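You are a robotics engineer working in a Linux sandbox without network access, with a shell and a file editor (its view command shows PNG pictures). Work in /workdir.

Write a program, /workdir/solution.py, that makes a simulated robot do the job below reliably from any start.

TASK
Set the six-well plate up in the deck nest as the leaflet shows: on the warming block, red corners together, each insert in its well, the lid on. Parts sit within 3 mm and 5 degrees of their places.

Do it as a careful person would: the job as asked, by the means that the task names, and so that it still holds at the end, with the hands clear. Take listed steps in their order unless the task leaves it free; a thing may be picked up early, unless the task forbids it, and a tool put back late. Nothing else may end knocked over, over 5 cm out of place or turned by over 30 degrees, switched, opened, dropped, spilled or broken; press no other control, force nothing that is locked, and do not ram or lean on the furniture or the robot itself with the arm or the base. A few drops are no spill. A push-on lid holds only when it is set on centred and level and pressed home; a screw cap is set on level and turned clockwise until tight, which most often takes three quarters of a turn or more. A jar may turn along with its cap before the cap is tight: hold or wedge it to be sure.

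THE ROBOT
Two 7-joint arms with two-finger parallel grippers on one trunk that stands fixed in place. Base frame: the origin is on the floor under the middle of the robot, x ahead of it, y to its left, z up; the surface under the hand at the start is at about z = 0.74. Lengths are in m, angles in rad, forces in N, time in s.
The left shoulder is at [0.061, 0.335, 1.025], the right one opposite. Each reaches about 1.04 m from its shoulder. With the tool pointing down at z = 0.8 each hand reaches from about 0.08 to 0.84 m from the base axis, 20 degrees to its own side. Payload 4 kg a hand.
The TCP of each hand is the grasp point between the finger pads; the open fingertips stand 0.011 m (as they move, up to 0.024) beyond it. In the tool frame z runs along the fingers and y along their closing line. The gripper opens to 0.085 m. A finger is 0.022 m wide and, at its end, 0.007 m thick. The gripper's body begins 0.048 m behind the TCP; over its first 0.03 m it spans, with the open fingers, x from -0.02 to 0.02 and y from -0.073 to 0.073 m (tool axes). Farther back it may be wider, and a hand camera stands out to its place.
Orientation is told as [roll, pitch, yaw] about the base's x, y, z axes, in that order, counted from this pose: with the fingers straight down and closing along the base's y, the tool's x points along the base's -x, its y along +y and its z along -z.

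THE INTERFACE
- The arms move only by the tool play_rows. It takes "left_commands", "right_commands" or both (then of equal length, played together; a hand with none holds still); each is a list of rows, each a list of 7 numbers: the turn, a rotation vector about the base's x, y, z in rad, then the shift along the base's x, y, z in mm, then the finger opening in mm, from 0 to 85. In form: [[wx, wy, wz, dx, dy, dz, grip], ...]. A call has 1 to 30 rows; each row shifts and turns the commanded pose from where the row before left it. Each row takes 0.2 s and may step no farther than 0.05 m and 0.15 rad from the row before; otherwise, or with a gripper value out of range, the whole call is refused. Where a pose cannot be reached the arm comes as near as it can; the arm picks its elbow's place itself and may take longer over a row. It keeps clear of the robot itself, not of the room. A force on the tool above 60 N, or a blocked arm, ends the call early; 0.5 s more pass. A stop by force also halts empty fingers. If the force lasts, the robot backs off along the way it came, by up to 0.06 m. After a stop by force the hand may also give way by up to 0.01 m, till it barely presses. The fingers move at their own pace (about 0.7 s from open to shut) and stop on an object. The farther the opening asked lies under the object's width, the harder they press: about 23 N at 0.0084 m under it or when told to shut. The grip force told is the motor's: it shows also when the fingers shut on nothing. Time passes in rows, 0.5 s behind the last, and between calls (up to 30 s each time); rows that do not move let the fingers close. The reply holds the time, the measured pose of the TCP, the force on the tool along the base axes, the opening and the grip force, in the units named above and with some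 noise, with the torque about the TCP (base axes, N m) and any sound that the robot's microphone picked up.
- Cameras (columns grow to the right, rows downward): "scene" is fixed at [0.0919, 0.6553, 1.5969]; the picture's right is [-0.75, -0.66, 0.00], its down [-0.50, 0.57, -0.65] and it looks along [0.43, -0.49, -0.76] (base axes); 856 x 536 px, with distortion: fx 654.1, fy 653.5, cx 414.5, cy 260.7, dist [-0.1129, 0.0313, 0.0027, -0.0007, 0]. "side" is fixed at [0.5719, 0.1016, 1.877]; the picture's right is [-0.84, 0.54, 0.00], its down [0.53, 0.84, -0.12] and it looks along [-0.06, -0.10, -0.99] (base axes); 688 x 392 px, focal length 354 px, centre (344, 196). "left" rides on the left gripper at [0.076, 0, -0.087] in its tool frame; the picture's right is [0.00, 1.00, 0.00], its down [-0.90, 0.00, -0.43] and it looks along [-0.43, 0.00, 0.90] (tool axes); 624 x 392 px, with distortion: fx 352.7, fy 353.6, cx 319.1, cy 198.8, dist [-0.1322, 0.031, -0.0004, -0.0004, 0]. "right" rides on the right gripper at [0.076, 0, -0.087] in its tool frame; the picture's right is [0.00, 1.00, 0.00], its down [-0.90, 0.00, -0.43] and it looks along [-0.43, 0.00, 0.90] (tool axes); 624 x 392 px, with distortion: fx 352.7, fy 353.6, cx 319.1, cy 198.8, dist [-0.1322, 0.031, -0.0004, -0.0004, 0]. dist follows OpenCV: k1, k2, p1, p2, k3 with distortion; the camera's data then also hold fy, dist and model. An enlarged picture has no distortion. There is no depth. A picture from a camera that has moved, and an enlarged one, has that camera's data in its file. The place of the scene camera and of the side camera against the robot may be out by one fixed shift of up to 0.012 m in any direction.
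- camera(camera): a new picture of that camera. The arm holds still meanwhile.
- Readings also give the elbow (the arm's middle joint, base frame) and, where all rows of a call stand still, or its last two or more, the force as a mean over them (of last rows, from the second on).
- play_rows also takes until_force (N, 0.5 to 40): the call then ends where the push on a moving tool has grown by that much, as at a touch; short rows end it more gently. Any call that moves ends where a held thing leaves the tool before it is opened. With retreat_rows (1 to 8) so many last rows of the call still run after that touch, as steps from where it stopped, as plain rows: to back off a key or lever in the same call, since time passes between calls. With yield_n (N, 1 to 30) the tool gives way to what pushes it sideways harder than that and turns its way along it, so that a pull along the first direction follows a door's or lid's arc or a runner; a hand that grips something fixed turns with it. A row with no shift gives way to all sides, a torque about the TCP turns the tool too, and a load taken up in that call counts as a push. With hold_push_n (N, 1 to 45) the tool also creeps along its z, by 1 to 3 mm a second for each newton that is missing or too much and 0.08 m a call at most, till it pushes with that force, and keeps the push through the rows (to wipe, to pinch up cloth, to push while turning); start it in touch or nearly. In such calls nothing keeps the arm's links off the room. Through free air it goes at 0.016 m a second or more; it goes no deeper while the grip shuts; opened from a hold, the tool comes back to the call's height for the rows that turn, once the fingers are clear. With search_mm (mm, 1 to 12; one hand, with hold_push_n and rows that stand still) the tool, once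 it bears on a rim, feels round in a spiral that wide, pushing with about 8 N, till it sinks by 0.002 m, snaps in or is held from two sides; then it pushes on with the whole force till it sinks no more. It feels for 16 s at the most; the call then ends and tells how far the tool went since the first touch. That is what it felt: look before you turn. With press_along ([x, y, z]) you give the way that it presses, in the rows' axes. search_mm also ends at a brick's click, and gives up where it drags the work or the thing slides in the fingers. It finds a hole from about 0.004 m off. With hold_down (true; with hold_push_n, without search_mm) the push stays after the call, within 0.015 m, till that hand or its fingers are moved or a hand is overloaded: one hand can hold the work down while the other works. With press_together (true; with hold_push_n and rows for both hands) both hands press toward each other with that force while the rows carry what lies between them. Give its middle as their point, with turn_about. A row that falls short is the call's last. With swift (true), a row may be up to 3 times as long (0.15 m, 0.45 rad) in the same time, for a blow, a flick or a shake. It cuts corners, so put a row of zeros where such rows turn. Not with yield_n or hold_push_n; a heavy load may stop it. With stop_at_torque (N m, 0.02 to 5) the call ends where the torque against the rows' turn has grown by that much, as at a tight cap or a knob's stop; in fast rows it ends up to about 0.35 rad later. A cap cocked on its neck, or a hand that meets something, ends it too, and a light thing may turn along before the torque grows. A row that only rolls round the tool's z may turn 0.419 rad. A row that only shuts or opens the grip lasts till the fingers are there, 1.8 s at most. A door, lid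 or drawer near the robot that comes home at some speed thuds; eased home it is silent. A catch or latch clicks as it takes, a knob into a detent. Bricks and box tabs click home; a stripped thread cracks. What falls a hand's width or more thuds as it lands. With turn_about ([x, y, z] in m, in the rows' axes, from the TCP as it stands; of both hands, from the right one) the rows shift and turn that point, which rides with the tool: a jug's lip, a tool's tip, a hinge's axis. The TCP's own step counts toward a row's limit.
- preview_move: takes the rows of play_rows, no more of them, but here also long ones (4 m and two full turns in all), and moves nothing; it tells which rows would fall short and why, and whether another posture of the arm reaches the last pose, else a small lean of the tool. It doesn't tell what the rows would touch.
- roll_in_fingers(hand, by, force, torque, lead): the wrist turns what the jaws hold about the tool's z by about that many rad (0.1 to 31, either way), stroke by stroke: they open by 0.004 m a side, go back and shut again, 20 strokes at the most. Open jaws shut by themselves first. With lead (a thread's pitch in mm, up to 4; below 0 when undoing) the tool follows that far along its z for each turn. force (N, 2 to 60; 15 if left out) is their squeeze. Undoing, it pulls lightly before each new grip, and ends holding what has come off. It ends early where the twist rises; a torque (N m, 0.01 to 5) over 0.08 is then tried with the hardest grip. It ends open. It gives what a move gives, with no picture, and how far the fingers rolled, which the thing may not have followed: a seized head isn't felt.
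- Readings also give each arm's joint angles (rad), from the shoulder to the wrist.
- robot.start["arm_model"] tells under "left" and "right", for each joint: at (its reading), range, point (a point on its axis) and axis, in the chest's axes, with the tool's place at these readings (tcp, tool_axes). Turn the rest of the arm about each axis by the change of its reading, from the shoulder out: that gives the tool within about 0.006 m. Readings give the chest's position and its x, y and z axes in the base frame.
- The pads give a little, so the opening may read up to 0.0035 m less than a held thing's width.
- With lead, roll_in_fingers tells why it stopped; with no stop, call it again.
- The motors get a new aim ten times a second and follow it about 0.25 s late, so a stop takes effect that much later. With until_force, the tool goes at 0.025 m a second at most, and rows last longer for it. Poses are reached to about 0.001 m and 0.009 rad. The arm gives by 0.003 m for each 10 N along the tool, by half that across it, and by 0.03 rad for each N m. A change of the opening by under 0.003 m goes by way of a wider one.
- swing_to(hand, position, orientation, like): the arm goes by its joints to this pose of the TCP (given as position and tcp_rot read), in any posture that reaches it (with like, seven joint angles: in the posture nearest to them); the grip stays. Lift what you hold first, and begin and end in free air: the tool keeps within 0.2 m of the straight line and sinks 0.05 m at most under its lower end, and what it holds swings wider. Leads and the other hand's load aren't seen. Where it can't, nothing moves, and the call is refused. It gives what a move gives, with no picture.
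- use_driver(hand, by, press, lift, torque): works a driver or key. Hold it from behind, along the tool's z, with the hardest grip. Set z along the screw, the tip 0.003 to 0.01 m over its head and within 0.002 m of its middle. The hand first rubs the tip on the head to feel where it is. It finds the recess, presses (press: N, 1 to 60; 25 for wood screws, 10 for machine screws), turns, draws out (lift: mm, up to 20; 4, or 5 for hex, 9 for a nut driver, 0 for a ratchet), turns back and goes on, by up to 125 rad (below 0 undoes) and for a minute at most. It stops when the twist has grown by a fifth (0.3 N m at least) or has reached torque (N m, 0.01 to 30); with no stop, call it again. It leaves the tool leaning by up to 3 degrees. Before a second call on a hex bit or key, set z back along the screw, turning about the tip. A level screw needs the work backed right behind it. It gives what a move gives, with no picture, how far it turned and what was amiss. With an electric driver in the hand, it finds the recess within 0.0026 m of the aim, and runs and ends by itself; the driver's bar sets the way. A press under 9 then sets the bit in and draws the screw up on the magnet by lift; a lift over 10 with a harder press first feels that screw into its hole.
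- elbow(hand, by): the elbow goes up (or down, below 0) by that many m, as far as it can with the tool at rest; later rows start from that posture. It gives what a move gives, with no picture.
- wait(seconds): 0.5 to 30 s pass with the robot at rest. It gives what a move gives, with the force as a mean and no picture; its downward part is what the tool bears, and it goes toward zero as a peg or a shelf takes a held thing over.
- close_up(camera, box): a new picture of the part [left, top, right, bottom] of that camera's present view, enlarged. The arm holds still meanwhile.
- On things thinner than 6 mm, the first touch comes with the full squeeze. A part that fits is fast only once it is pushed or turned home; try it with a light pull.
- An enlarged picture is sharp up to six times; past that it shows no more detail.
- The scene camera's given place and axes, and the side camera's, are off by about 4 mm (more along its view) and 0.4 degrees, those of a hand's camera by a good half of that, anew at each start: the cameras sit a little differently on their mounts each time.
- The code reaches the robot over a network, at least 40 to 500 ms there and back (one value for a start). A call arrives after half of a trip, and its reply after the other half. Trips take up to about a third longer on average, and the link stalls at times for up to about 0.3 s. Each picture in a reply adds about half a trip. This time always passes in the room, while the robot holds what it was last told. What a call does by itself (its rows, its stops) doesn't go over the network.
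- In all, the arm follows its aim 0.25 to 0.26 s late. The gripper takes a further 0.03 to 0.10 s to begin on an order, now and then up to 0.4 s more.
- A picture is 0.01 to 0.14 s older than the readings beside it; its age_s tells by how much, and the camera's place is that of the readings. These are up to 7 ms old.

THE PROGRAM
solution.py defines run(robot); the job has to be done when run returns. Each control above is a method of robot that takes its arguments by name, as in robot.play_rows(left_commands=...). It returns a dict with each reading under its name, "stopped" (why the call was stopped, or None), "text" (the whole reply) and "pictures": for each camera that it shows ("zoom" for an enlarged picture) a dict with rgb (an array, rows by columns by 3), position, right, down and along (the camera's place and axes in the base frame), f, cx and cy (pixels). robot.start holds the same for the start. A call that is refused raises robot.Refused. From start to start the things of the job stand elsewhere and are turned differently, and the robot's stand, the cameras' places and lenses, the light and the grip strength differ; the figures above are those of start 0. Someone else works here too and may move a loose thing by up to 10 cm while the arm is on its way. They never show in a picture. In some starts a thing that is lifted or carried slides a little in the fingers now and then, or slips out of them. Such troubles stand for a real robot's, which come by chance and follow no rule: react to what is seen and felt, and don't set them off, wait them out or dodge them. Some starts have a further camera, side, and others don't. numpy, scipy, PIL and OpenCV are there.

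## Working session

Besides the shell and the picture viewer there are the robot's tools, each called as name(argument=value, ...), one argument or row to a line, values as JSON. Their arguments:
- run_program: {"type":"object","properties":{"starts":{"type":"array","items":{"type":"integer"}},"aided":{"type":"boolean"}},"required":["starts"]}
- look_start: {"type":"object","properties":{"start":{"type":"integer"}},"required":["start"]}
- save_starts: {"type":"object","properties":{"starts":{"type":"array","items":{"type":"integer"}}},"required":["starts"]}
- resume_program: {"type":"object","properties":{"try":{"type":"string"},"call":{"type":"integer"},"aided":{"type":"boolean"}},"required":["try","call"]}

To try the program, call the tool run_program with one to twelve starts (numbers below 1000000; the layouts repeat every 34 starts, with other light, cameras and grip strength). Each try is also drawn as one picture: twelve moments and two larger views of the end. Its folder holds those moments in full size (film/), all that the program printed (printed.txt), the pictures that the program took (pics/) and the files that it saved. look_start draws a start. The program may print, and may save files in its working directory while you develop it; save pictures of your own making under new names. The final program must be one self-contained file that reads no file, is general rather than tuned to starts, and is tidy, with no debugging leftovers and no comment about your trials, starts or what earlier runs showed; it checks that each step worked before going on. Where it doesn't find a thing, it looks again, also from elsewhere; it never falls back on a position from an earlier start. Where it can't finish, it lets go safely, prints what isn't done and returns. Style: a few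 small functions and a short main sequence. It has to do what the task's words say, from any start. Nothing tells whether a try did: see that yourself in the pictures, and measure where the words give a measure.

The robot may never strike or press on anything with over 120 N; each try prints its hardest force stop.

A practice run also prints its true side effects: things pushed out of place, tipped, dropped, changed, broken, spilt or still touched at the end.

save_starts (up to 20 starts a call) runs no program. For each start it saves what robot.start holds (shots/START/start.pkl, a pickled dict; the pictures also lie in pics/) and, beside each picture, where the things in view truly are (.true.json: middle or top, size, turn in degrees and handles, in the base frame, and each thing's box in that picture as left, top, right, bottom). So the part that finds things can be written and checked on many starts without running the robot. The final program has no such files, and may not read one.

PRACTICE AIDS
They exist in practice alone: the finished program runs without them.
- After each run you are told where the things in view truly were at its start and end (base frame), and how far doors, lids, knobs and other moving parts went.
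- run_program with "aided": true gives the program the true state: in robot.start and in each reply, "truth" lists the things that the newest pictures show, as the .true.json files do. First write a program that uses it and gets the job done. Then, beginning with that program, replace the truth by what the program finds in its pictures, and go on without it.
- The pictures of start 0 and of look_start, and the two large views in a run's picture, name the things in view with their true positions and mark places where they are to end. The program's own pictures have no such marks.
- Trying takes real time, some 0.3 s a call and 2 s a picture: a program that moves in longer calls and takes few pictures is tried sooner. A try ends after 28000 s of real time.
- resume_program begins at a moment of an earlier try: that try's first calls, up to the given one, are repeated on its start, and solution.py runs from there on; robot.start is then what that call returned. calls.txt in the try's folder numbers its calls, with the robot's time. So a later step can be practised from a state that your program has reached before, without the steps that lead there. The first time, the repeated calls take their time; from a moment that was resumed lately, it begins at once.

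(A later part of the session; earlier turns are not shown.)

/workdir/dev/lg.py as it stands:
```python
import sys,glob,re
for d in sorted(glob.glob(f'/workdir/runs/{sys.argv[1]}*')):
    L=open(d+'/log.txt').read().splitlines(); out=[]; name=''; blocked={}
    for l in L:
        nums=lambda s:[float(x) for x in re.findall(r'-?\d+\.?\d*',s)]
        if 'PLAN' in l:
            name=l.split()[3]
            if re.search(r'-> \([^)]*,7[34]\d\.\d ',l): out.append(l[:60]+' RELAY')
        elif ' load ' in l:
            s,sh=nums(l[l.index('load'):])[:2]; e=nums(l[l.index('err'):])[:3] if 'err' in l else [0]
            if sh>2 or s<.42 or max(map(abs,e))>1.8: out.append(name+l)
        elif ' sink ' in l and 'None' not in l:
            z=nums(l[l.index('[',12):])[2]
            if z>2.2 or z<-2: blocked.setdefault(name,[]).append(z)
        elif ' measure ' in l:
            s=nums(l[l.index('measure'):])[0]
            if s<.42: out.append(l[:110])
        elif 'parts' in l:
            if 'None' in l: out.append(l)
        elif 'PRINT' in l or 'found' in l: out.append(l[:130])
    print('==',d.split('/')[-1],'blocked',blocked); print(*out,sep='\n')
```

run_program(
  starts=[8,9,10,11,13,14,15,16],
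  aided=true,
)

```text
start 8: the program ran to its end; ended at 636 s after 327 calls; force stops 0; side effects: none; picture: runs/014_start8/film.png
truly, at the start (base frame, m): warming block middle [0.568, 0.38, 0.745], turned 109.0 degrees; six-well plate middle [0.436, 0.118, 0.75], turned -140.0 degrees; blue well insert middle [0.656, -0.232, 0.753], turned 121.0 degrees; yellow well insert middle [0.71, -0.161, 0.753], turned 5.0 degrees; green well insert middle [0.592, -0.118, 0.753], turned -23.0 degrees; green well insert middle [0.499, -0.026, 0.753], turned 147.0 degrees; blue well insert middle [0.682, 0.204, 0.753], turned -58.0 degrees; yellow well insert middle [0.593, 0.203, 0.753], turned -98.0 degrees; deep lid middle [0.492, -0.296, 0.764], turned 148.0 degrees; cracked shelf middle [0.624, -0.467, 0.757], turned -178.0 degrees; leaflet middle [0.877, 0.162, 0.873], turned -91.0 degrees
truly, at the end (base frame, m): warming block middle [0.61, 0.07, 0.791], turned 90.0 degrees; six-well plate middle [0.61, 0.07, 0.806], turned -90.0 degrees; blue well insert middle [0.628, 0.11, 0.814], turned 108.0 degrees; yellow well insert middle [0.59, 0.03, 0.814], turned -11.0 degrees; green well insert middle [0.59, 0.11, 0.814], turned -128.0 degrees; green well insert middle [0.629, 0.031, 0.814], turned 173.0 degrees; blue well insert middle [0.59, 0.068, 0.814], turned -104.0 degrees; yellow well insert middle [0.63, 0.069, 0.814], turned -92.0 degrees; deep lid middle [0.61, 0.07, 0.826], turned 90.0 degrees; shelf middle [0.575, -0.671, 0.882], turned -90.0 degrees; new shelf middle [0.575, -0.671, 0.847], turned -90.0 degrees; shelf middle [0.575, -0.671, 0.812], turned -90.0 degrees; cracked shelf middle [0.624, -0.467, 0.757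], turned -178.0 degrees; shelf middle [0.575, -0.671, 0.777], turned -90.0 degrees
327 The plate is set up.

start 9: the program ran to its end; ended at 644 s after 333 calls; force stops 0; side effects: none; picture: runs/014_start9/film.png
truly, at the start (base frame, m): warming block middle [0.518, 0.354, 0.745], turned 109.0 degrees; six-well plate middle [0.693, 0.334, 0.75], turned 64.0 degrees; blue well insert middle [0.684, 0.015, 0.753], turned -128.0 degrees; yellow well insert middle [0.35, -0.125, 0.753], turned -30.0 degrees; green well insert middle [0.402, 0.098, 0.753], turned 95.0 degrees; green well insert middle [0.459, -0.129, 0.753], turned 38.0 degrees; blue well insert middle [0.475, -0.226, 0.753], turned 89.0 degrees; yellow well insert middle [0.466, 0.131, 0.753], turned -74.0 degrees; deep lid middle [0.585, -0.235, 0.764], turned 163.0 degrees; cracked shelf middle [0.574, -0.517, 0.757], turned -178.0 degrees
truly, at the end (base frame, m): warming block middle [0.56, 0.02, 0.791], turned 90.0 degrees; six-well plate middle [0.56, 0.02, 0.806], turned -90.0 degrees; blue well insert middle [0.581, 0.059, 0.814], turned -128.0 degrees; yellow well insert middle [0.581, 0.02, 0.814], turned -61.0 degrees; green well insert middle [0.542, 0.059, 0.814], turned 54.0 degrees; green well insert middle [0.581, -0.018, 0.814], turned 30.0 degrees; blue well insert middle [0.541, 0.021, 0.814], turned -6.0 degrees; yellow well insert middle [0.54, -0.019, 0.814], turned -124.0 degrees; deep lid middle [0.561, 0.02, 0.826], turned 90.0 degrees; shelf middle [0.525, -0.721, 0.882], turned -90.0 degrees; cracked shelf middle [0.574, -0.517, 0.757], turned -178.0 degrees; new shelf middle [0.525, -0.721, 0.847], turned -90.0 degrees; shelf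 middle [0.525, -0.721, 0.812], turned -90.0 degrees; shelf middle [0.525, -0.721, 0.777], turned -90.0 degrees
89 Trying again: the plate is no longer where it was.
333 The plate is set up.

start 10: the program ran to its end; ended at 747 s after 333 calls; force stops 0; side effects: none; picture: runs/014_start10/film.png
truly, at the start (base frame, m): warming block middle [0.359, 0.268, 0.745], turned -27.0 degrees; six-well plate middle [0.695, 0.409, 0.75], turned -5.0 degrees; blue well insert middle [0.327, -0.16, 0.753], turned -120.0 degrees; yellow well insert middle [0.405, -0.11, 0.753], turned -47.0 degrees; green well insert middle [0.686, 0.042, 0.753], turned -126.0 degrees; green well insert middle [0.443, 0.036, 0.753], turned 17.0 degrees; blue well insert middle [0.534, -0.291, 0.753], turned -117.0 degrees; yellow well insert middle [0.602, -0.265, 0.753], turned -130.0 degrees; deep lid middle [0.631, -0.148, 0.764], turned 26.0 degrees; cracked shelf middle [0.574, -0.467, 0.757], turned -178.0 degrees
truly, at the end (base frame, m): warming block middle [0.56, 0.071, 0.791], turned -90.0 degrees; six-well plate middle [0.56, 0.07, 0.806], turned -90.0 degrees; blue well insert middle [0.54, 0.072, 0.814], turned -140.0 degrees; yellow well insert middle [0.541, 0.031, 0.814], turned -34.0 degrees; green well insert middle [0.541, 0.109, 0.814], turned 55.0 degrees; green well insert middle [0.579, 0.03, 0.814], turned 44.0 degrees; blue well insert middle [0.579, 0.111, 0.814], turned -109.0 degrees; yellow well insert middle [0.58, 0.07, 0.814], turned 153.0 degrees; deep lid middle [0.56, 0.071, 0.826], turned 90.0 degrees; shelf middle [0.525, -0.671, 0.882], turned -90.0 degrees; new shelf middle [0.525, -0.671, 0.847], turned -90.0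 degrees; cracked shelf middle [0.574, -0.467, 0.757], turned -178.0 degrees; shelf middle [0.525, -0.671, 0.812], turned -90.0 degrees; shelf middle [0.525, -0.671, 0.777], turned -90.0 degrees
333 The plate is set up.

start 11: the program ran to its end; ended at 709 s after 374 calls; force stops 0; side effects: none; picture: runs/014_start11/film.png
truly, at the start (base frame, m): warming block middle [0.526, 0.345, 0.745], turned 52.0 degrees; six-well plate middle [0.697, 0.299, 0.75], turned 7.0 degrees; blue well insert middle [0.753, -0.011, 0.753], turned -78.0 degrees; yellow well insert middle [0.607, -0.249, 0.753], turned -159.0 degrees; green well insert middle [0.531, -0.34, 0.753], turned -135.0 degrees; green well insert middle [0.666, -0.333, 0.753], turned -150.0 degrees; blue well insert middle [0.373, -0.222, 0.753], turned -61.0 degrees; yellow well insert middle [0.494, 0.153, 0.753], turned -125.0 degrees; deep lid middle [0.416, -0.003, 0.764], turned 128.0 degrees; cracked shelf middle [0.624, -0.517, 0.757], turned -178.0 degrees
truly, at the end (base frame, m): warming block middle [0.61, 0.021, 0.791], turned 90.0 degrees; six-well plate middle [0.611, 0.021, 0.806], turned -90.0 degrees; blue well insert middle [0.629, 0.059, 0.814], turned -77.0 degrees; yellow well insert middle [0.631, 0.021, 0.814], turned -169.0 degrees; green well insert middle [0.63, -0.018, 0.814], turned -78.0 degrees; green well insert middle [0.591, 0.06, 0.814], turned 90.0 degrees; blue well insert middle [0.59, 0.02, 0.814], turned -72.0 degrees; yellow well insert middle [0.591, -0.017, 0.814], turned -140.0 degrees; deep lid middle [0.611, 0.021, 0.826], turned 90.0 degrees; shelf middle [0.575, -0.721, 0.882], turned -90.0 degrees; cracked shelf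 middle [0.624, -0.517, 0.757], turned -178.0 degrees; new shelf middle [0.575, -0.721, 0.847], turned -90.0 degrees
122 Trying again: the plate slipped out of the fingers.
198 Trying again: the blue insert slipped out of the fingers.
374 The plate is set up.

start 13: the program ran to its end; ended at 644 s after 302 calls; force stops 0; side effects: none; picture: runs/014_start13/film.png
truly, at the start (base frame, m): warming block middle [0.413, 0.221, 0.745], turned -38.0 degrees; six-well plate middle [0.603, 0.205, 0.75], turned -64.0 degrees; blue well insert middle [0.494, -0.275, 0.753], turned -144.0 degrees; yellow well insert middle [0.609, -0.202, 0.753], turned -39.0 degrees; green well insert middle [0.403, -0.145, 0.753], turned 45.0 degrees; green well insert middle [0.594, -0.358, 0.753], turned -57.0 degrees; blue well insert middle [0.507, -0.182, 0.753], turned -117.0 degrees; yellow well insert middle [0.465, -0.038, 0.753], turned -60.0 degrees; deep lid middle [0.718, -0.352, 0.764], turned 48.0 degrees; cracked shelf middle [0.574, -0.567, 0.757], turned -178.0 degrees; leaflet middle [0.864, -0.03, 0.873], turned -90.0 degrees
truly, at the end (base frame, m): warming block middle [0.56, -0.03, 0.791], turned -90.0 degrees; six-well plate middle [0.56, -0.03, 0.806], turned -90.0 degrees; blue well insert middle [0.579, 0.01, 0.814], turned -144.0 degrees; yellow well insert middle [0.539, -0.07, 0.814], turned -126.0 degrees; green well insert middle [0.58, -0.07, 0.814], turned -134.0 degrees; green well insert middle [0.54, 0.008, 0.814], turned -130.0 degrees; blue well insert middle [0.541, -0.03, 0.814], turned -160.0 degrees; yellow well insert middle [0.58, -0.031, 0.814], turned -54.0 degrees; deep lid middle [0.56, -0.031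, 0.826], turned 90.0 degrees; cracked shelf middle [0.574, -0.567, 0.757], turned -178.0 degrees; shelf middle [0.525, -0.771, 0.882], turned -90.0 degrees; new shelf middle [0.525, -0.771, 0.847], turned -90.0 degrees
302 The plate is set up.

start 14: the program ran to its end; ended at 590 s after 298 calls; force stops 0; side effects: none; picture: runs/014_start14/film.png
truly, at the start (base frame, m): warming block middle [0.528, 0.175, 0.745], turned 12.0 degrees; six-well plate middle [0.709, 0.202, 0.75], turned 27.0 degrees; blue well insert middle [0.483, 0.02, 0.753], turned -158.0 degrees; yellow well insert middle [0.724, 0.073, 0.753], turned 109.0 degrees; green well insert middle [0.449, -0.42, 0.753], turned -84.0 degrees; green well insert middle [0.729, -0.146, 0.753], turned -113.0 degrees; blue well insert middle [0.401, -0.041, 0.753], turned 85.0 degrees; yellow well insert middle [0.617, -0.216, 0.753], turned -107.0 degrees; deep lid middle [0.738, -0.297, 0.764], turned -86.0 degrees; leaflet middle [0.918, -0.011, 0.873], turned -88.0 degrees
truly, at the end (base frame, m): warming block middle [0.61, -0.03, 0.791], turned 90.0 degrees; six-well plate middle [0.61, -0.03, 0.806], turned -90.0 degrees; blue well insert middle [0.59, -0.03, 0.814], turned 157.0 degrees; yellow well insert middle [0.629, -0.03, 0.814], turned 62.0 degrees; green well insert middle [0.629, -0.069, 0.814], turned 92.0 degrees; green well insert middle [0.591, 0.008, 0.814], turned 66.0 degrees; blue well insert middle [0.629, 0.009, 0.814], turned 84.0 degrees; yellow well insert middle [0.589, -0.069, 0.814], turned -161.0 degrees; deep lid middle [0.609, -0.03, 0.826], turned -90.0 degrees; cracked shelf middle [0.624, -0.567, 0.757], turned -178.0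 degrees
298 The plate is set up.

start 15: the program ran to its end; ended at 724 s after 319 calls; force stops 0; side effects: none; picture: runs/014_start15/film.png
truly, at the start (base frame, m): warming block middle [0.338, 0.254, 0.745], turned -28.0 degrees; six-well plate middle [0.541, 0.322, 0.75], turned -41.0 degrees; blue well insert middle [0.65, -0.122, 0.753], turned 138.0 degrees; yellow well insert middle [0.378, -0.327, 0.753], turned 12.0 degrees; green well insert middle [0.682, 0.085, 0.753], turned -64.0 degrees; green well insert middle [0.384, -0.019, 0.753], turned -147.0 degrees; blue well insert middle [0.577, -0.097, 0.753], turned 37.0 degrees; yellow well insert middle [0.412, 0.087, 0.753], turned -37.0 degrees; deep lid middle [0.617, -0.257, 0.764], turned 70.0 degrees
truly, at the end (base frame, m): warming block middle [0.56, 0.07, 0.791], turned -90.0 degrees; six-well plate middle [0.56, 0.071, 0.806], turned -90.0 degrees; blue well insert middle [0.541, 0.072, 0.814], turned 62.0 degrees; yellow well insert middle [0.541, 0.031, 0.814], turned 8.0 degrees; green well insert middle [0.54, 0.109, 0.814], turned 28.0 degrees; green well insert middle [0.58, 0.031, 0.814], turned -103.0 degrees; blue well insert middle [0.579, 0.111, 0.814], turned 41.0 degrees; yellow well insert middle [0.579, 0.07, 0.814], turned 61.0 degrees; deep lid middle [0.56, 0.07, 0.826], turned 90.0 degrees; shelf middle [0.525, -0.671, 0.882], turned -90.0 degrees; new shelf middle [0.525, -0.671, 0.847], turned -90.0 degrees; cracked shelf middle [0.574, -0.467, 0.757], turned -178.0 degrees; shelf middle [0.525, -0.671, 0.812], turned -90.0 degrees; shelf middle [0.525, -0.671, 0.777], turned -90.0 degrees
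251 Trying again: the green insert is no longer where it was.
319 The plate is set up.

start 16: the program ran to its end; ended at 805 s after 391 calls; force stops 0; side effects: none; picture: runs/014_start16/film.png
truly, at the start (base frame, m): warming block middle [0.38, 0.175, 0.745], turned -145.0 degrees; six-well plate middle [0.617, 0.185, 0.75], turned -65.0 degrees; blue well insert middle [0.716, -0.05, 0.753], turned 134.0 degrees; yellow well insert middle [0.62, -0.192, 0.753], turned -62.0 degrees; green well insert middle [0.413, -0.038, 0.753], turned -117.0 degrees; green well insert middle [0.314, -0.251, 0.753], turned -66.0 degrees; blue well insert middle [0.544, -0.297, 0.753], turned -144.0 degrees; yellow well insert middle [0.364, -0.163, 0.753], turned 27.0 degrees; deep lid middle [0.68, -0.356, 0.764], turned -119.0 degrees; cracked shelf middle [0.574, -0.567, 0.757], turned -178.0 degrees
truly, at the end (base frame, m): warming block middle [0.56, -0.029, 0.791], turned -90.0 degrees; six-well plate middle [0.561, -0.03, 0.806], turned -90.0 degrees; blue well insert middle [0.582, 0.009, 0.814], turned 126.0 degrees; yellow well insert middle [0.54, -0.07, 0.814], turned -155.0 degrees; green well insert middle [0.581, -0.07, 0.814], turned -100.0 degrees; green well insert middle [0.541, 0.008, 0.814], turned -128.0 degrees; blue well insert middle [0.542, -0.03, 0.814], turned -156.0 degrees; yellow well insert middle [0.581, -0.029, 0.814], turned -48.0 degrees; deep lid middle [0.562, -0.03, 0.826], turned -90.0 degrees; cracked shelf middle [0.574, -0.567, 0.757], turned -178.0 degrees; shelf middle [0.525, -0.771, 0.882], turned -90.0 degrees; new shelf middle [0.525, -0.771, 0.847], turned -90.0 degrees
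116 Trying again: the plate is no longer where it was.
295 Trying again: the green insert slipped out of the fingers.
391 The plate is set up.
```

```bash
python /workdir/dev/lg.py 014
```

```text
== 014_start10 blocked {'warming': [12.9, 8.4, 13.2, 13.6, 10.4]}
[333 89] PRINT The plate is set up.
== 014_start11 blocked {'warming': [13.0, 12.0, 12.9, 7.5], 'plate': [2.9], 'yellow': [2.3]}
[122 54] PRINT Trying again: the plate slipped out of the fingers.
[129 55] found plate (661.3,208.9,740.1 y-26.1 t0.0)
[198 68] PRINT Trying again: the blue insert slipped out of the fingers.
[204 70] found blue insert (443.4,-142.1,740.1 y9.4 t0.0)
[374 97] PRINT The plate is set up.
== 014_start13 blocked {'green': [2.6, 2.5]}
[302 86] PRINT The plate is set up.
== 014_start14 blocked {}
[298 99] PRINT The plate is set up.
== 014_start15 blocked {'yellow': [2.8]}
[251 85] PRINT Trying again: the green insert is no longer where it was.
[258 86] found green insert (715.2,148.2,740.1 y0.8 t0.0)
[319 106] PRINT The plate is set up.
== 014_start16 blocked {'warming': [12.5, 8.8, 5.6, 11.9], 'green': [4.3], 'lid': [14.2, 13.9, 14.1, 14.1, 14.1]}
[116 53] PRINT Trying again: the plate is no longer where it was.
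[123 54] found plate (662.0,158.9,740.4 y-62.4 t0.0)
[295 88] PRINT Trying again: the green insert slipped out of the fingers.
[301 89] found green insert (462.1,-80.8,740.4 y9.7 t0.0)
[391 107] PRINT The plate is set up.
== 014_start8 blocked {'warming': [11.6], 'yellow': [3.0], 'green': [2.3]}
[327 89] PRINT The plate is set up.
== 014_start9 blocked {'green': [2.4, 2.5], 'lid': [13.6, 13.5]}
[89 51] PRINT Trying again: the plate is no longer where it was.
[97 52] found plate (639.0,330.0,740.1 y65.0 t0.0)
[333 87] PRINT The plate is set up.
```

```bash
cd /workdir && wc dev/main.py && sed -n 1,330p dev/main.py
```

```text
  980  5640 45629 dev/main.py
"""Sets the six-well plate up in the deck nest: warming block, plate, six inserts, lid.

Parts are found by fitting their edge models to pictures from the hand cameras.
Models are given in mm; frames are 4 x 4 matrices in m; a stance is a hand's [x, y, z, roll, pitch, yaw].
"""
import itertools
from dataclasses import dataclass, field
from functools import lru_cache

import cv2
import numpy as np
from scipy.ndimage import gaussian_filter, maximum_filter
from scipy.spatial import ConvexHull
from scipy.spatial.transform import Rotation

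MM = 0.001


class Trouble(Exception):
    """A step did not work."""


# ---------------------------------------------------------------- geometry

def pose(x=0.0, y=0.0, z=0.0, roll=0.0, pitch=0.0, yaw=0.0):
    frame = np.eye(4)
    frame[:3, :3] = Rotation.from_euler("xyz", [roll, pitch, yaw]).as_matrix()
    frame[:3, 3] = x, y, z
    return frame


def inverse(frame):
    return np.linalg.inv(frame)


def carry(frame, points):
    return np.asarray(points, float) @ frame[:3, :3].T + frame[:3, 3]


def unit(vectors):
    return vectors / (np.linalg.norm(vectors, axis=-1, keepdims=True) + 1e-12)


def apart(first, second):
    return np.linalg.norm(first[:3, 3] - second[:3, 3])


def raised(stance, height):
    return stance + [0, 0, height, 0, 0, 0]


def box(xs, ys, zs, fillet=0.0):
    corners = np.array(list(itertools.product(xs, ys, zs)), float)
    if not fillet:
        return corners
    ways = unit(np.array([w for w in itertools.product((0, 1, 2), repeat=3) if max(w) == 2], float))
    signs = np.sign(corners - corners.mean(0))
    return (corners[:, None] + signs[:, None] * fillet * (ways - 1)).reshape(-1, 3)


def ring(radius, z, x=0.0, y=0.0, sides=32):
    angles = np.linspace(0, 2 * np.pi, sides + 1)
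    return np.c_[x + radius * np.cos(angles), y + radius * np.sin(angles), np.full(sides + 1, z)]


def outline(quarter, z, fillet=0.5):
    """A closed line that is symmetric about x and y, from the corners in its first quarter."""
    half = quarter + [(x, -y) for x, y in quarter[::-1]]
    corners = np.array([(x, y, z) for x, y in half + [(-x, -y) for x, y in half]], float)
    before, after = (fillet * unit(np.roll(corners, shift, 0) - corners) for shift in (1, -1))
    line = (corners[:, None] + np.stack([before, 0.3 * (before + after), after], 1)).reshape(-1, 3)
    return np.r_[line, line[:1]]


def mirrored(points, signs=((1, 1), (-1, 1), (1, -1), (-1, -1))):
    return [np.array(points, float) * [x, y, 1] for x, y in signs]


class Shape:
    """Convex solids and lines, with points spread along their edges. Undrawn solids have no such points."""

    def __init__(self, solids, lines=(), undrawn=(), step=2.0, opaque=True):
        self.opaque = opaque
        hulls = [ConvexHull(np.array(points) * MM) for points in [*solids, *undrawn]]
        self.faces = [np.unique(hull.equations.round(7), axis=0) for hull in hulls]
        self.corners = [hull.points[hull.vertices] for hull in hulls]
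        self.low, self.high = np.concatenate(self.corners).min(0), np.concatenate(self.corners).max(0)
        edges = [[a * MM, b * MM, np.zeros(3), np.zeros(3)] for line in lines for a, b in zip(line, line[1:])]
        for hull in hulls[:len(solids)]:
            for i, j in ((i, j) for i, row in enumerate(hull.neighbors) for j in row if i < j):
                if hull.equations[i, :3] @ hull.equations[j, :3] < 0.9999:
                    ends = hull.points[np.intersect1d(hull.simplices[i], hull.simplices[j])]
                    edges.append([*ends, hull.equations[i, :3], hull.equations[j, :3]])
        edges = np.array(edges)
        ends = np.cumsum(np.linalg.norm(edges[:, 1] - edges[:, 0], axis=1))
        along = np.arange(step * MM / 2, ends[-1], step * MM)
        index = np.searchsorted(ends, along)
        first, last, self.left, self.right = edges[index].transpose(1, 0, 2)
        self.tangents = unit(last - first)
        self.points = last - self.tangents * (ends[index] - along)[:, None]
        self.sharp = np.sum(self.left * self.right, 1) < 0.3

    def hides(self, points, eye):
        hidden = np.zeros(len(points), bool)
        for faces in self.faces:
            start = points @ faces[:, :3].T + faces[:, 3] + 0.05 * MM
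            rate = (eye - points) @ faces[:, :3].T + 1e-12
            enter = np.where(rate < 0, -start / rate, 0).max(1)
            leave = np.where(rate > 0, -start / rate, 1).min(1)
            hidden |= np.maximum(enter, 0) < np.minimum(leave, 1)
        return hidden

    def seen_from(self, eye):
        """The indices of the edge points that show as an edge from the eye."""
        left, right = (np.sum(normals * (eye - self.points), 1) >= 0 for normals in (self.left, self.right))
        index = np.flatnonzero((left != right) | (left & self.sharp))
        return index[~self.hides(self.points[index], eye)] if self.opaque else index

    def distance(self, points, far=0.03):
        """How near the points come to the solids: below 0 inside, `far` at the most."""
        points = points[np.all((points > self.low - far) & (points < self.high + far), 1)]
        return min((points @ faces[:, :3].T + faces[:, 3]).max(1).min(initial=far) for faces in self.faces)


# ---------------------------------------------------------------- the hand

FINGERS_DOWN = pose(pitch=np.pi)
CAMERA_MOUNT = pose(0.0755, 0, -0.0868, pitch=-0.445) @ pose(yaw=np.pi / 2)
WRIST_BACK, WRIST_FOLD, WRIST_REACH = 0.3095, 0.26, 0.72
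HOVER, ENTRY = 0.04, 0.019


def tool_frame(stance):
    return pose(*stance) @ FINGERS_DOWN


def fingertip(gap):
    """How far the fingertips stand beyond the TCP (mm)."""
    return np.sqrt(57.0 ** 2 - (gap / 2 - 6) ** 2) - 32.9


def finger_solids(gap):
    half, tip = gap / 2, fingertip(gap)
    pad = box((-11, 11), (half, half + 7), (tip - 38, tip))
    back = np.r_[box((-7, 7), (half + 5, half + 11), [tip - 10]), box((-8, 8), (half + 5, half + 15), [tip - 40])]
    knuckle = np.r_[box((-19, 19), (half + 3, half + 19), (tip - 38, tip - 50)), box((-19, 19), (6, 20), [-85])]
    link = np.r_[box((-14, 14), (half + 5, half + 31), (tip - 48, tip - 64)),
                 box((-14, 14), (20, half * 0.45 + 55), (-92, -78))]
    return [side for part in (pad, back, knuckle, link) for side in mirrored(part, ((1, 1), (1, -1)))]


@lru_cache(maxsize=None)
def hand_points(gap):
    wrist = np.r_[ring(48, -80, sides=12), ring(48, -330, sides=12)]
    camera = np.r_[box((45, 108), (-22, 22), (-72, -110)), box((45, 100), (-48, 48), (-150, -210))]
    plug = box((-68, -40), (-22, 22), (-85, -140))
    return np.r_[Shape(finger_solids(gap), step=5).points, Shape([wrist, camera, plug], step=12).points]


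# ---------------------------------------------------------------- the parts

@dataclass(eq=False)
class Grip:
    frame: np.ndarray
    cost: float
    width: float
    wide: float
    loose: float


@dataclass(eq=False)
class Kind:
    shape: Shape
    turns: int = 1
    grips: list = field(default_factory=list)
    marks: np.ndarray = None


@dataclass(eq=False)
class Thing:
    name: str
    kind: Kind
    tint: str = None
    base: "Thing" = None
    offset: np.ndarray = None
    frame: np.ndarray = None
    lost: bool = False
    seated: bool = False

    @property
    def seat(self):
        return self.base.frame @ self.offset


def grips(width, height, wide, loose, yaws=(0,), tilts=(0, 0.15, 0.3, 0.45, 0.6), cost=0.0):
    """Grips across `width` with the fingertips `height` above the part's foot; `wide` and `loose` are the
    openings to come and to leave with. A tilted pad takes the part nearer to its lower corner."""
    found = []
    for yaw, tilt in itertools.product(yaws, sorted({sign * tilt for tilt in tilts for sign in (1, -1)})):
        aside = np.clip(18 * tilt, -6, 6)
        touch = pose(z=(height + (11 - abs(aside)) * np.sin(abs(tilt))) * MM, pitch=tilt, yaw=yaw)
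        found.append(Grip(touch @ pose(-aside * MM, 0, fingertip(width) * MM) @ FINGERS_DOWN,
                          cost + 2.5 * abs(tilt), width, wide, loose))
    return found


WELLS = [(39.12 * column, 19.56 * row) for row in (1, -1) for column in (-1, 0, 1)]
WELL_TINTS = ["blue", "yellow", "green", "green", "blue", "yellow"]
TINTS = {"red": (1, 0.2, 0.18), "blue": (0.1, 0.35, 1), "yellow": (1, 0.78, 0.1), "green": (0.2, 1, 0.4)}
DECK_TOP, BLOCK_TOP, SKIRT_TOP, INSERT_FOOT = 46.0, 10.0, 6.0, 5.0

NEST = Kind(
    Shape([box((-99.7, 99.7), (-77.7, 77.7), (0, 7.4)), box((-75.8, 75.8), (-54.8, 54.8), (32.2, DECK_TOP), 3),
           *mirrored(np.r_[box((64.5, 72.5), (26.1, 51.4), (DECK_TOP, 58.5)), box((68, 72.5), (26.1, 51.4), [61])]),
           *mirrored(np.r_[box((45.1, 64.5), (43.5, 51.4), (DECK_TOP, 58.5)), box((45.1, 64.5), (47, 51.4), [61])])],
          undrawn=[box((-60, 60), (-40, 40), (0, 40))], step=2.5),
    marks=np.array([(-69, 31, 61), (-69, 39, 61), (-69, 47, 61), (-59, 48, 61), (-51, 48, 61)]))
BLOCK = Kind(
    Shape([], [outline([(20.2, 24.8), (20.2, 42.5), (63.7, 42.5)], z, 3.5) for z in (0, 9.6)],
          [box((-63.7, 63.7), (-24.8, 24.8), (0, 9.6)), *mirrored(box((20.2, 63.7), (-42.5, 42.5), (0, 9.6)))[:2]]),
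    2, grips(50, 3, 66, 58, tilts=(0, 0.15, 0.3)))
PLATE = Kind(
    Shape([box((-64, 64), (-42.75, 42.75), (0, SKIRT_TOP)), box((-61.5, 61.5), (-40.25, 40.25), (SKIRT_TOP, 19.8))],
          [ring(17.5, 19.8, *well) for well in WELLS], step=2.5),
    1, grips(80.5, 7.5, 85, 85, (0, np.pi), (0, 0.15, 0.3)), np.array([(-59, 38, 20), (-56, 38, 20), (-59, 35, 20)]))
INSERT = Kind(
    Shape([np.r_[ring(13, 0), ring(16, 15.2)], np.r_[ring(18.8, 15.2), ring(18.8, 16.5)],
           np.r_[ring(14.5, 16.5), ring(14.5, 25.8)]], [ring(12.65, 25.8)], step=1.5),
    24, grips(28.5, 18, 44, 34), ring(16.5, 16.5, sides=12))
LID = Kind(
    Shape([box((-22, 22), (-7, 7), (31, 47.7), 2.4)] * 2, [outline([(64.5, 43.3)], 0), outline([(64.3, 43.1)], 31)],
          [box((-64.5, 64.5), (-43.5, 43.5), (0, 31))], opaque=False),
    2, grips(14, 34, 36, 26) + grips(44, 34, 62, 54, [np.pi / 2], cost=0.6))
LEAFLET = Kind(
    Shape([], [np.array([(-210, 42, 75), (-210, 0, 2), (210, 0, 2), (210, 42, 75)]),
               np.array([(-202, 42, 75), (-202, 4, 9), (202, 4, 9), (202, 42, 75)]), np.array([(0, 4, 9), (0, 42, 75)])],
          [np.r_[box((-212, 212), (-2, 200), [0]), box((-225, 225), (135, 200), [278])]], step=4, opaque=False))


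# ---------------------------------------------------------------- seeing

class View:
    """A hand camera's picture. It follows later corrections of that camera's mount."""

    def __init__(self, arm, picture):
        self.arm, self.tool = arm, tool_frame(arm.stance)
        self.focal = np.array([picture["f"], picture.get("fy", picture["f"])])
        self.centre = np.array([picture["cx"], picture["cy"]])
        self.dist = np.array(picture.get("dist", np.zeros(5)), float)
        self.rgb = cv2.GaussianBlur(picture["rgb"].astype(np.float32), (0, 0), 0.7)
        free = np.ones(self.rgb.shape[:2], np.uint8)
        for solid in finger_solids(arm.gap):
            corners = self.project(carry(inverse(arm.mount), solid * MM))
            cv2.fillConvexPoly(free, cv2.convexHull(corners.astype(np.int32)), 0)
        self.free = cv2.erode(free, np.ones((9, 9)), borderValue=0)
        self.white = np.median(self.rgb[self.free > 0], 0)

    @property
    def frame(self):
        return self.tool @ self.arm.mount

    def project(self, points):
        depth = np.maximum(points[..., 2], 1e-4)
        x, y = points[..., 0] / depth, points[..., 1] / depth
        k1, k2, p1, p2, k3 = self.dist.tolist()
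        r2 = np.minimum(x * x + y * y, 2.5)
        gain = 1 + r2 * (k1 + r2 * (k2 + r2 * k3))
        u = x * gain + 2 * p1 * x * y + p2 * (r2 + 2 * x * x)
        v = y * gain + 2 * p2 * x * y + p1 * (r2 + 2 * y * y)
        return np.stack([u, v], -1) * self.focal + self.centre

    def pixels(self, points):
        return self.project(carry(inverse(self.frame), points))

    def sample(self, pixels):
        return cv2.remap(self.rgb, pixels.astype(np.float32), None, cv2.INTER_CUBIC, borderMode=cv2.BORDER_REPLICATE)

    def shows(self, pixels):
        column, row = np.moveaxis(np.clip(pixels, 0, np.array(self.free.shape[::-1]) - 1).astype(int), -1, 0)
        return self.free[row, column] > 0

    def match(self, shape, frame, reach):
        """Pairs the shape's visible edge points with picture edges up to `reach` pixels away."""
        local = inverse(self.frame) @ frame
        index = shape.seen_from(inverse(local)[:3, 3])
        index = index[self.shows(self.project(carry(local, shape.points[index])))]
        points = shape.points[index]
        if not len(points):
            return points, np.zeros((0, 2)), np.zeros((0, 2)), np.zeros(0)
        pixels = self.project(carry(local, points))
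        along = unit(self.project(carry(local, points + 1e-4 * shape.tangents[index])) - pixels)
        across = along[:, ::-1] * [1, -1]
        offsets = np.arange(-reach - 1, reach + 1.1, 0.5)
        line = pixels[:, None] + offsets[:, None] * across[:, None]
        profile = np.mean([self.sample(line + k * along[:, None]) for k in (-2, -1, 0, 1, 2)], 0)
        slope = np.linalg.norm(profile[:, 2:] - profile[:, :-2], axis=2)
        before, middle, after = slope[:, :-2], slope[:, 1:-1], slope[:, 2:]
        strength = np.where((middle >= before) & (middle > after), middle ** 2 / (middle ** 2 + 4.0 ** 2), 0)
        best = np.argmax(strength * middle ** 0.3 * np.exp(-(offsets[2:-2] / reach) ** 2), 1)
        before, middle, after, strength = (a[np.arange(len(best)), best] for a in (before, middle, after, strength))
        shift = offsets[2:-2][best] + np.clip(0.25 * (after - before) / (2 * middle - before - after + 1e-9), -0.3, 0.3)
        return points, pixels + shift[:, None] * across, across, strength


def fit(shape, views, place, slack, reaches):
    """Draws the shape onto the pictures' edges. place(change, view) is its frame, and slack tells how far each
    number of change may plausibly go. Returns the share of its edges that were found, and the change."""
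    slack = np.asarray(slack, float)
    change = np.zeros(len(slack))
    for reach in reaches:
        matches = [view.match(shape, place(change, view), reach) for view in views]
        strength = np.concatenate([match[3] for match in matches])

        def misses(change):
            return np.concatenate([np.sum((view.pixels(carry(place(change, view), points)) - pixels) * across, 1)
                                   for view, (points, pixels, across, _) in zip(views, matches)])

        miss = misses(change)
        slopes = np.array([(misses(change + step) - miss) * 1e3 for step in np.diag(slack) * 1e-3]).T
        step = np.zeros(len(slack))
        for _ in range(6):
            weight = strength / (1 + ((miss + slopes @ step) / (0.3 * reach)) ** 2) ** 2 / (0.5 * reach) ** 2
            normal = slopes.T * weight @ slopes + np.eye(len(slack))
            step = -np.linalg.solve(normal, slopes.T * weight @ miss + change / slack)
        change += step * slack
    miss = misses(change)
    return np.sum(strength * np.exp(-(miss / 0.8) ** 2)) / max(len(miss), 60), change


GOOD = 0.3
```

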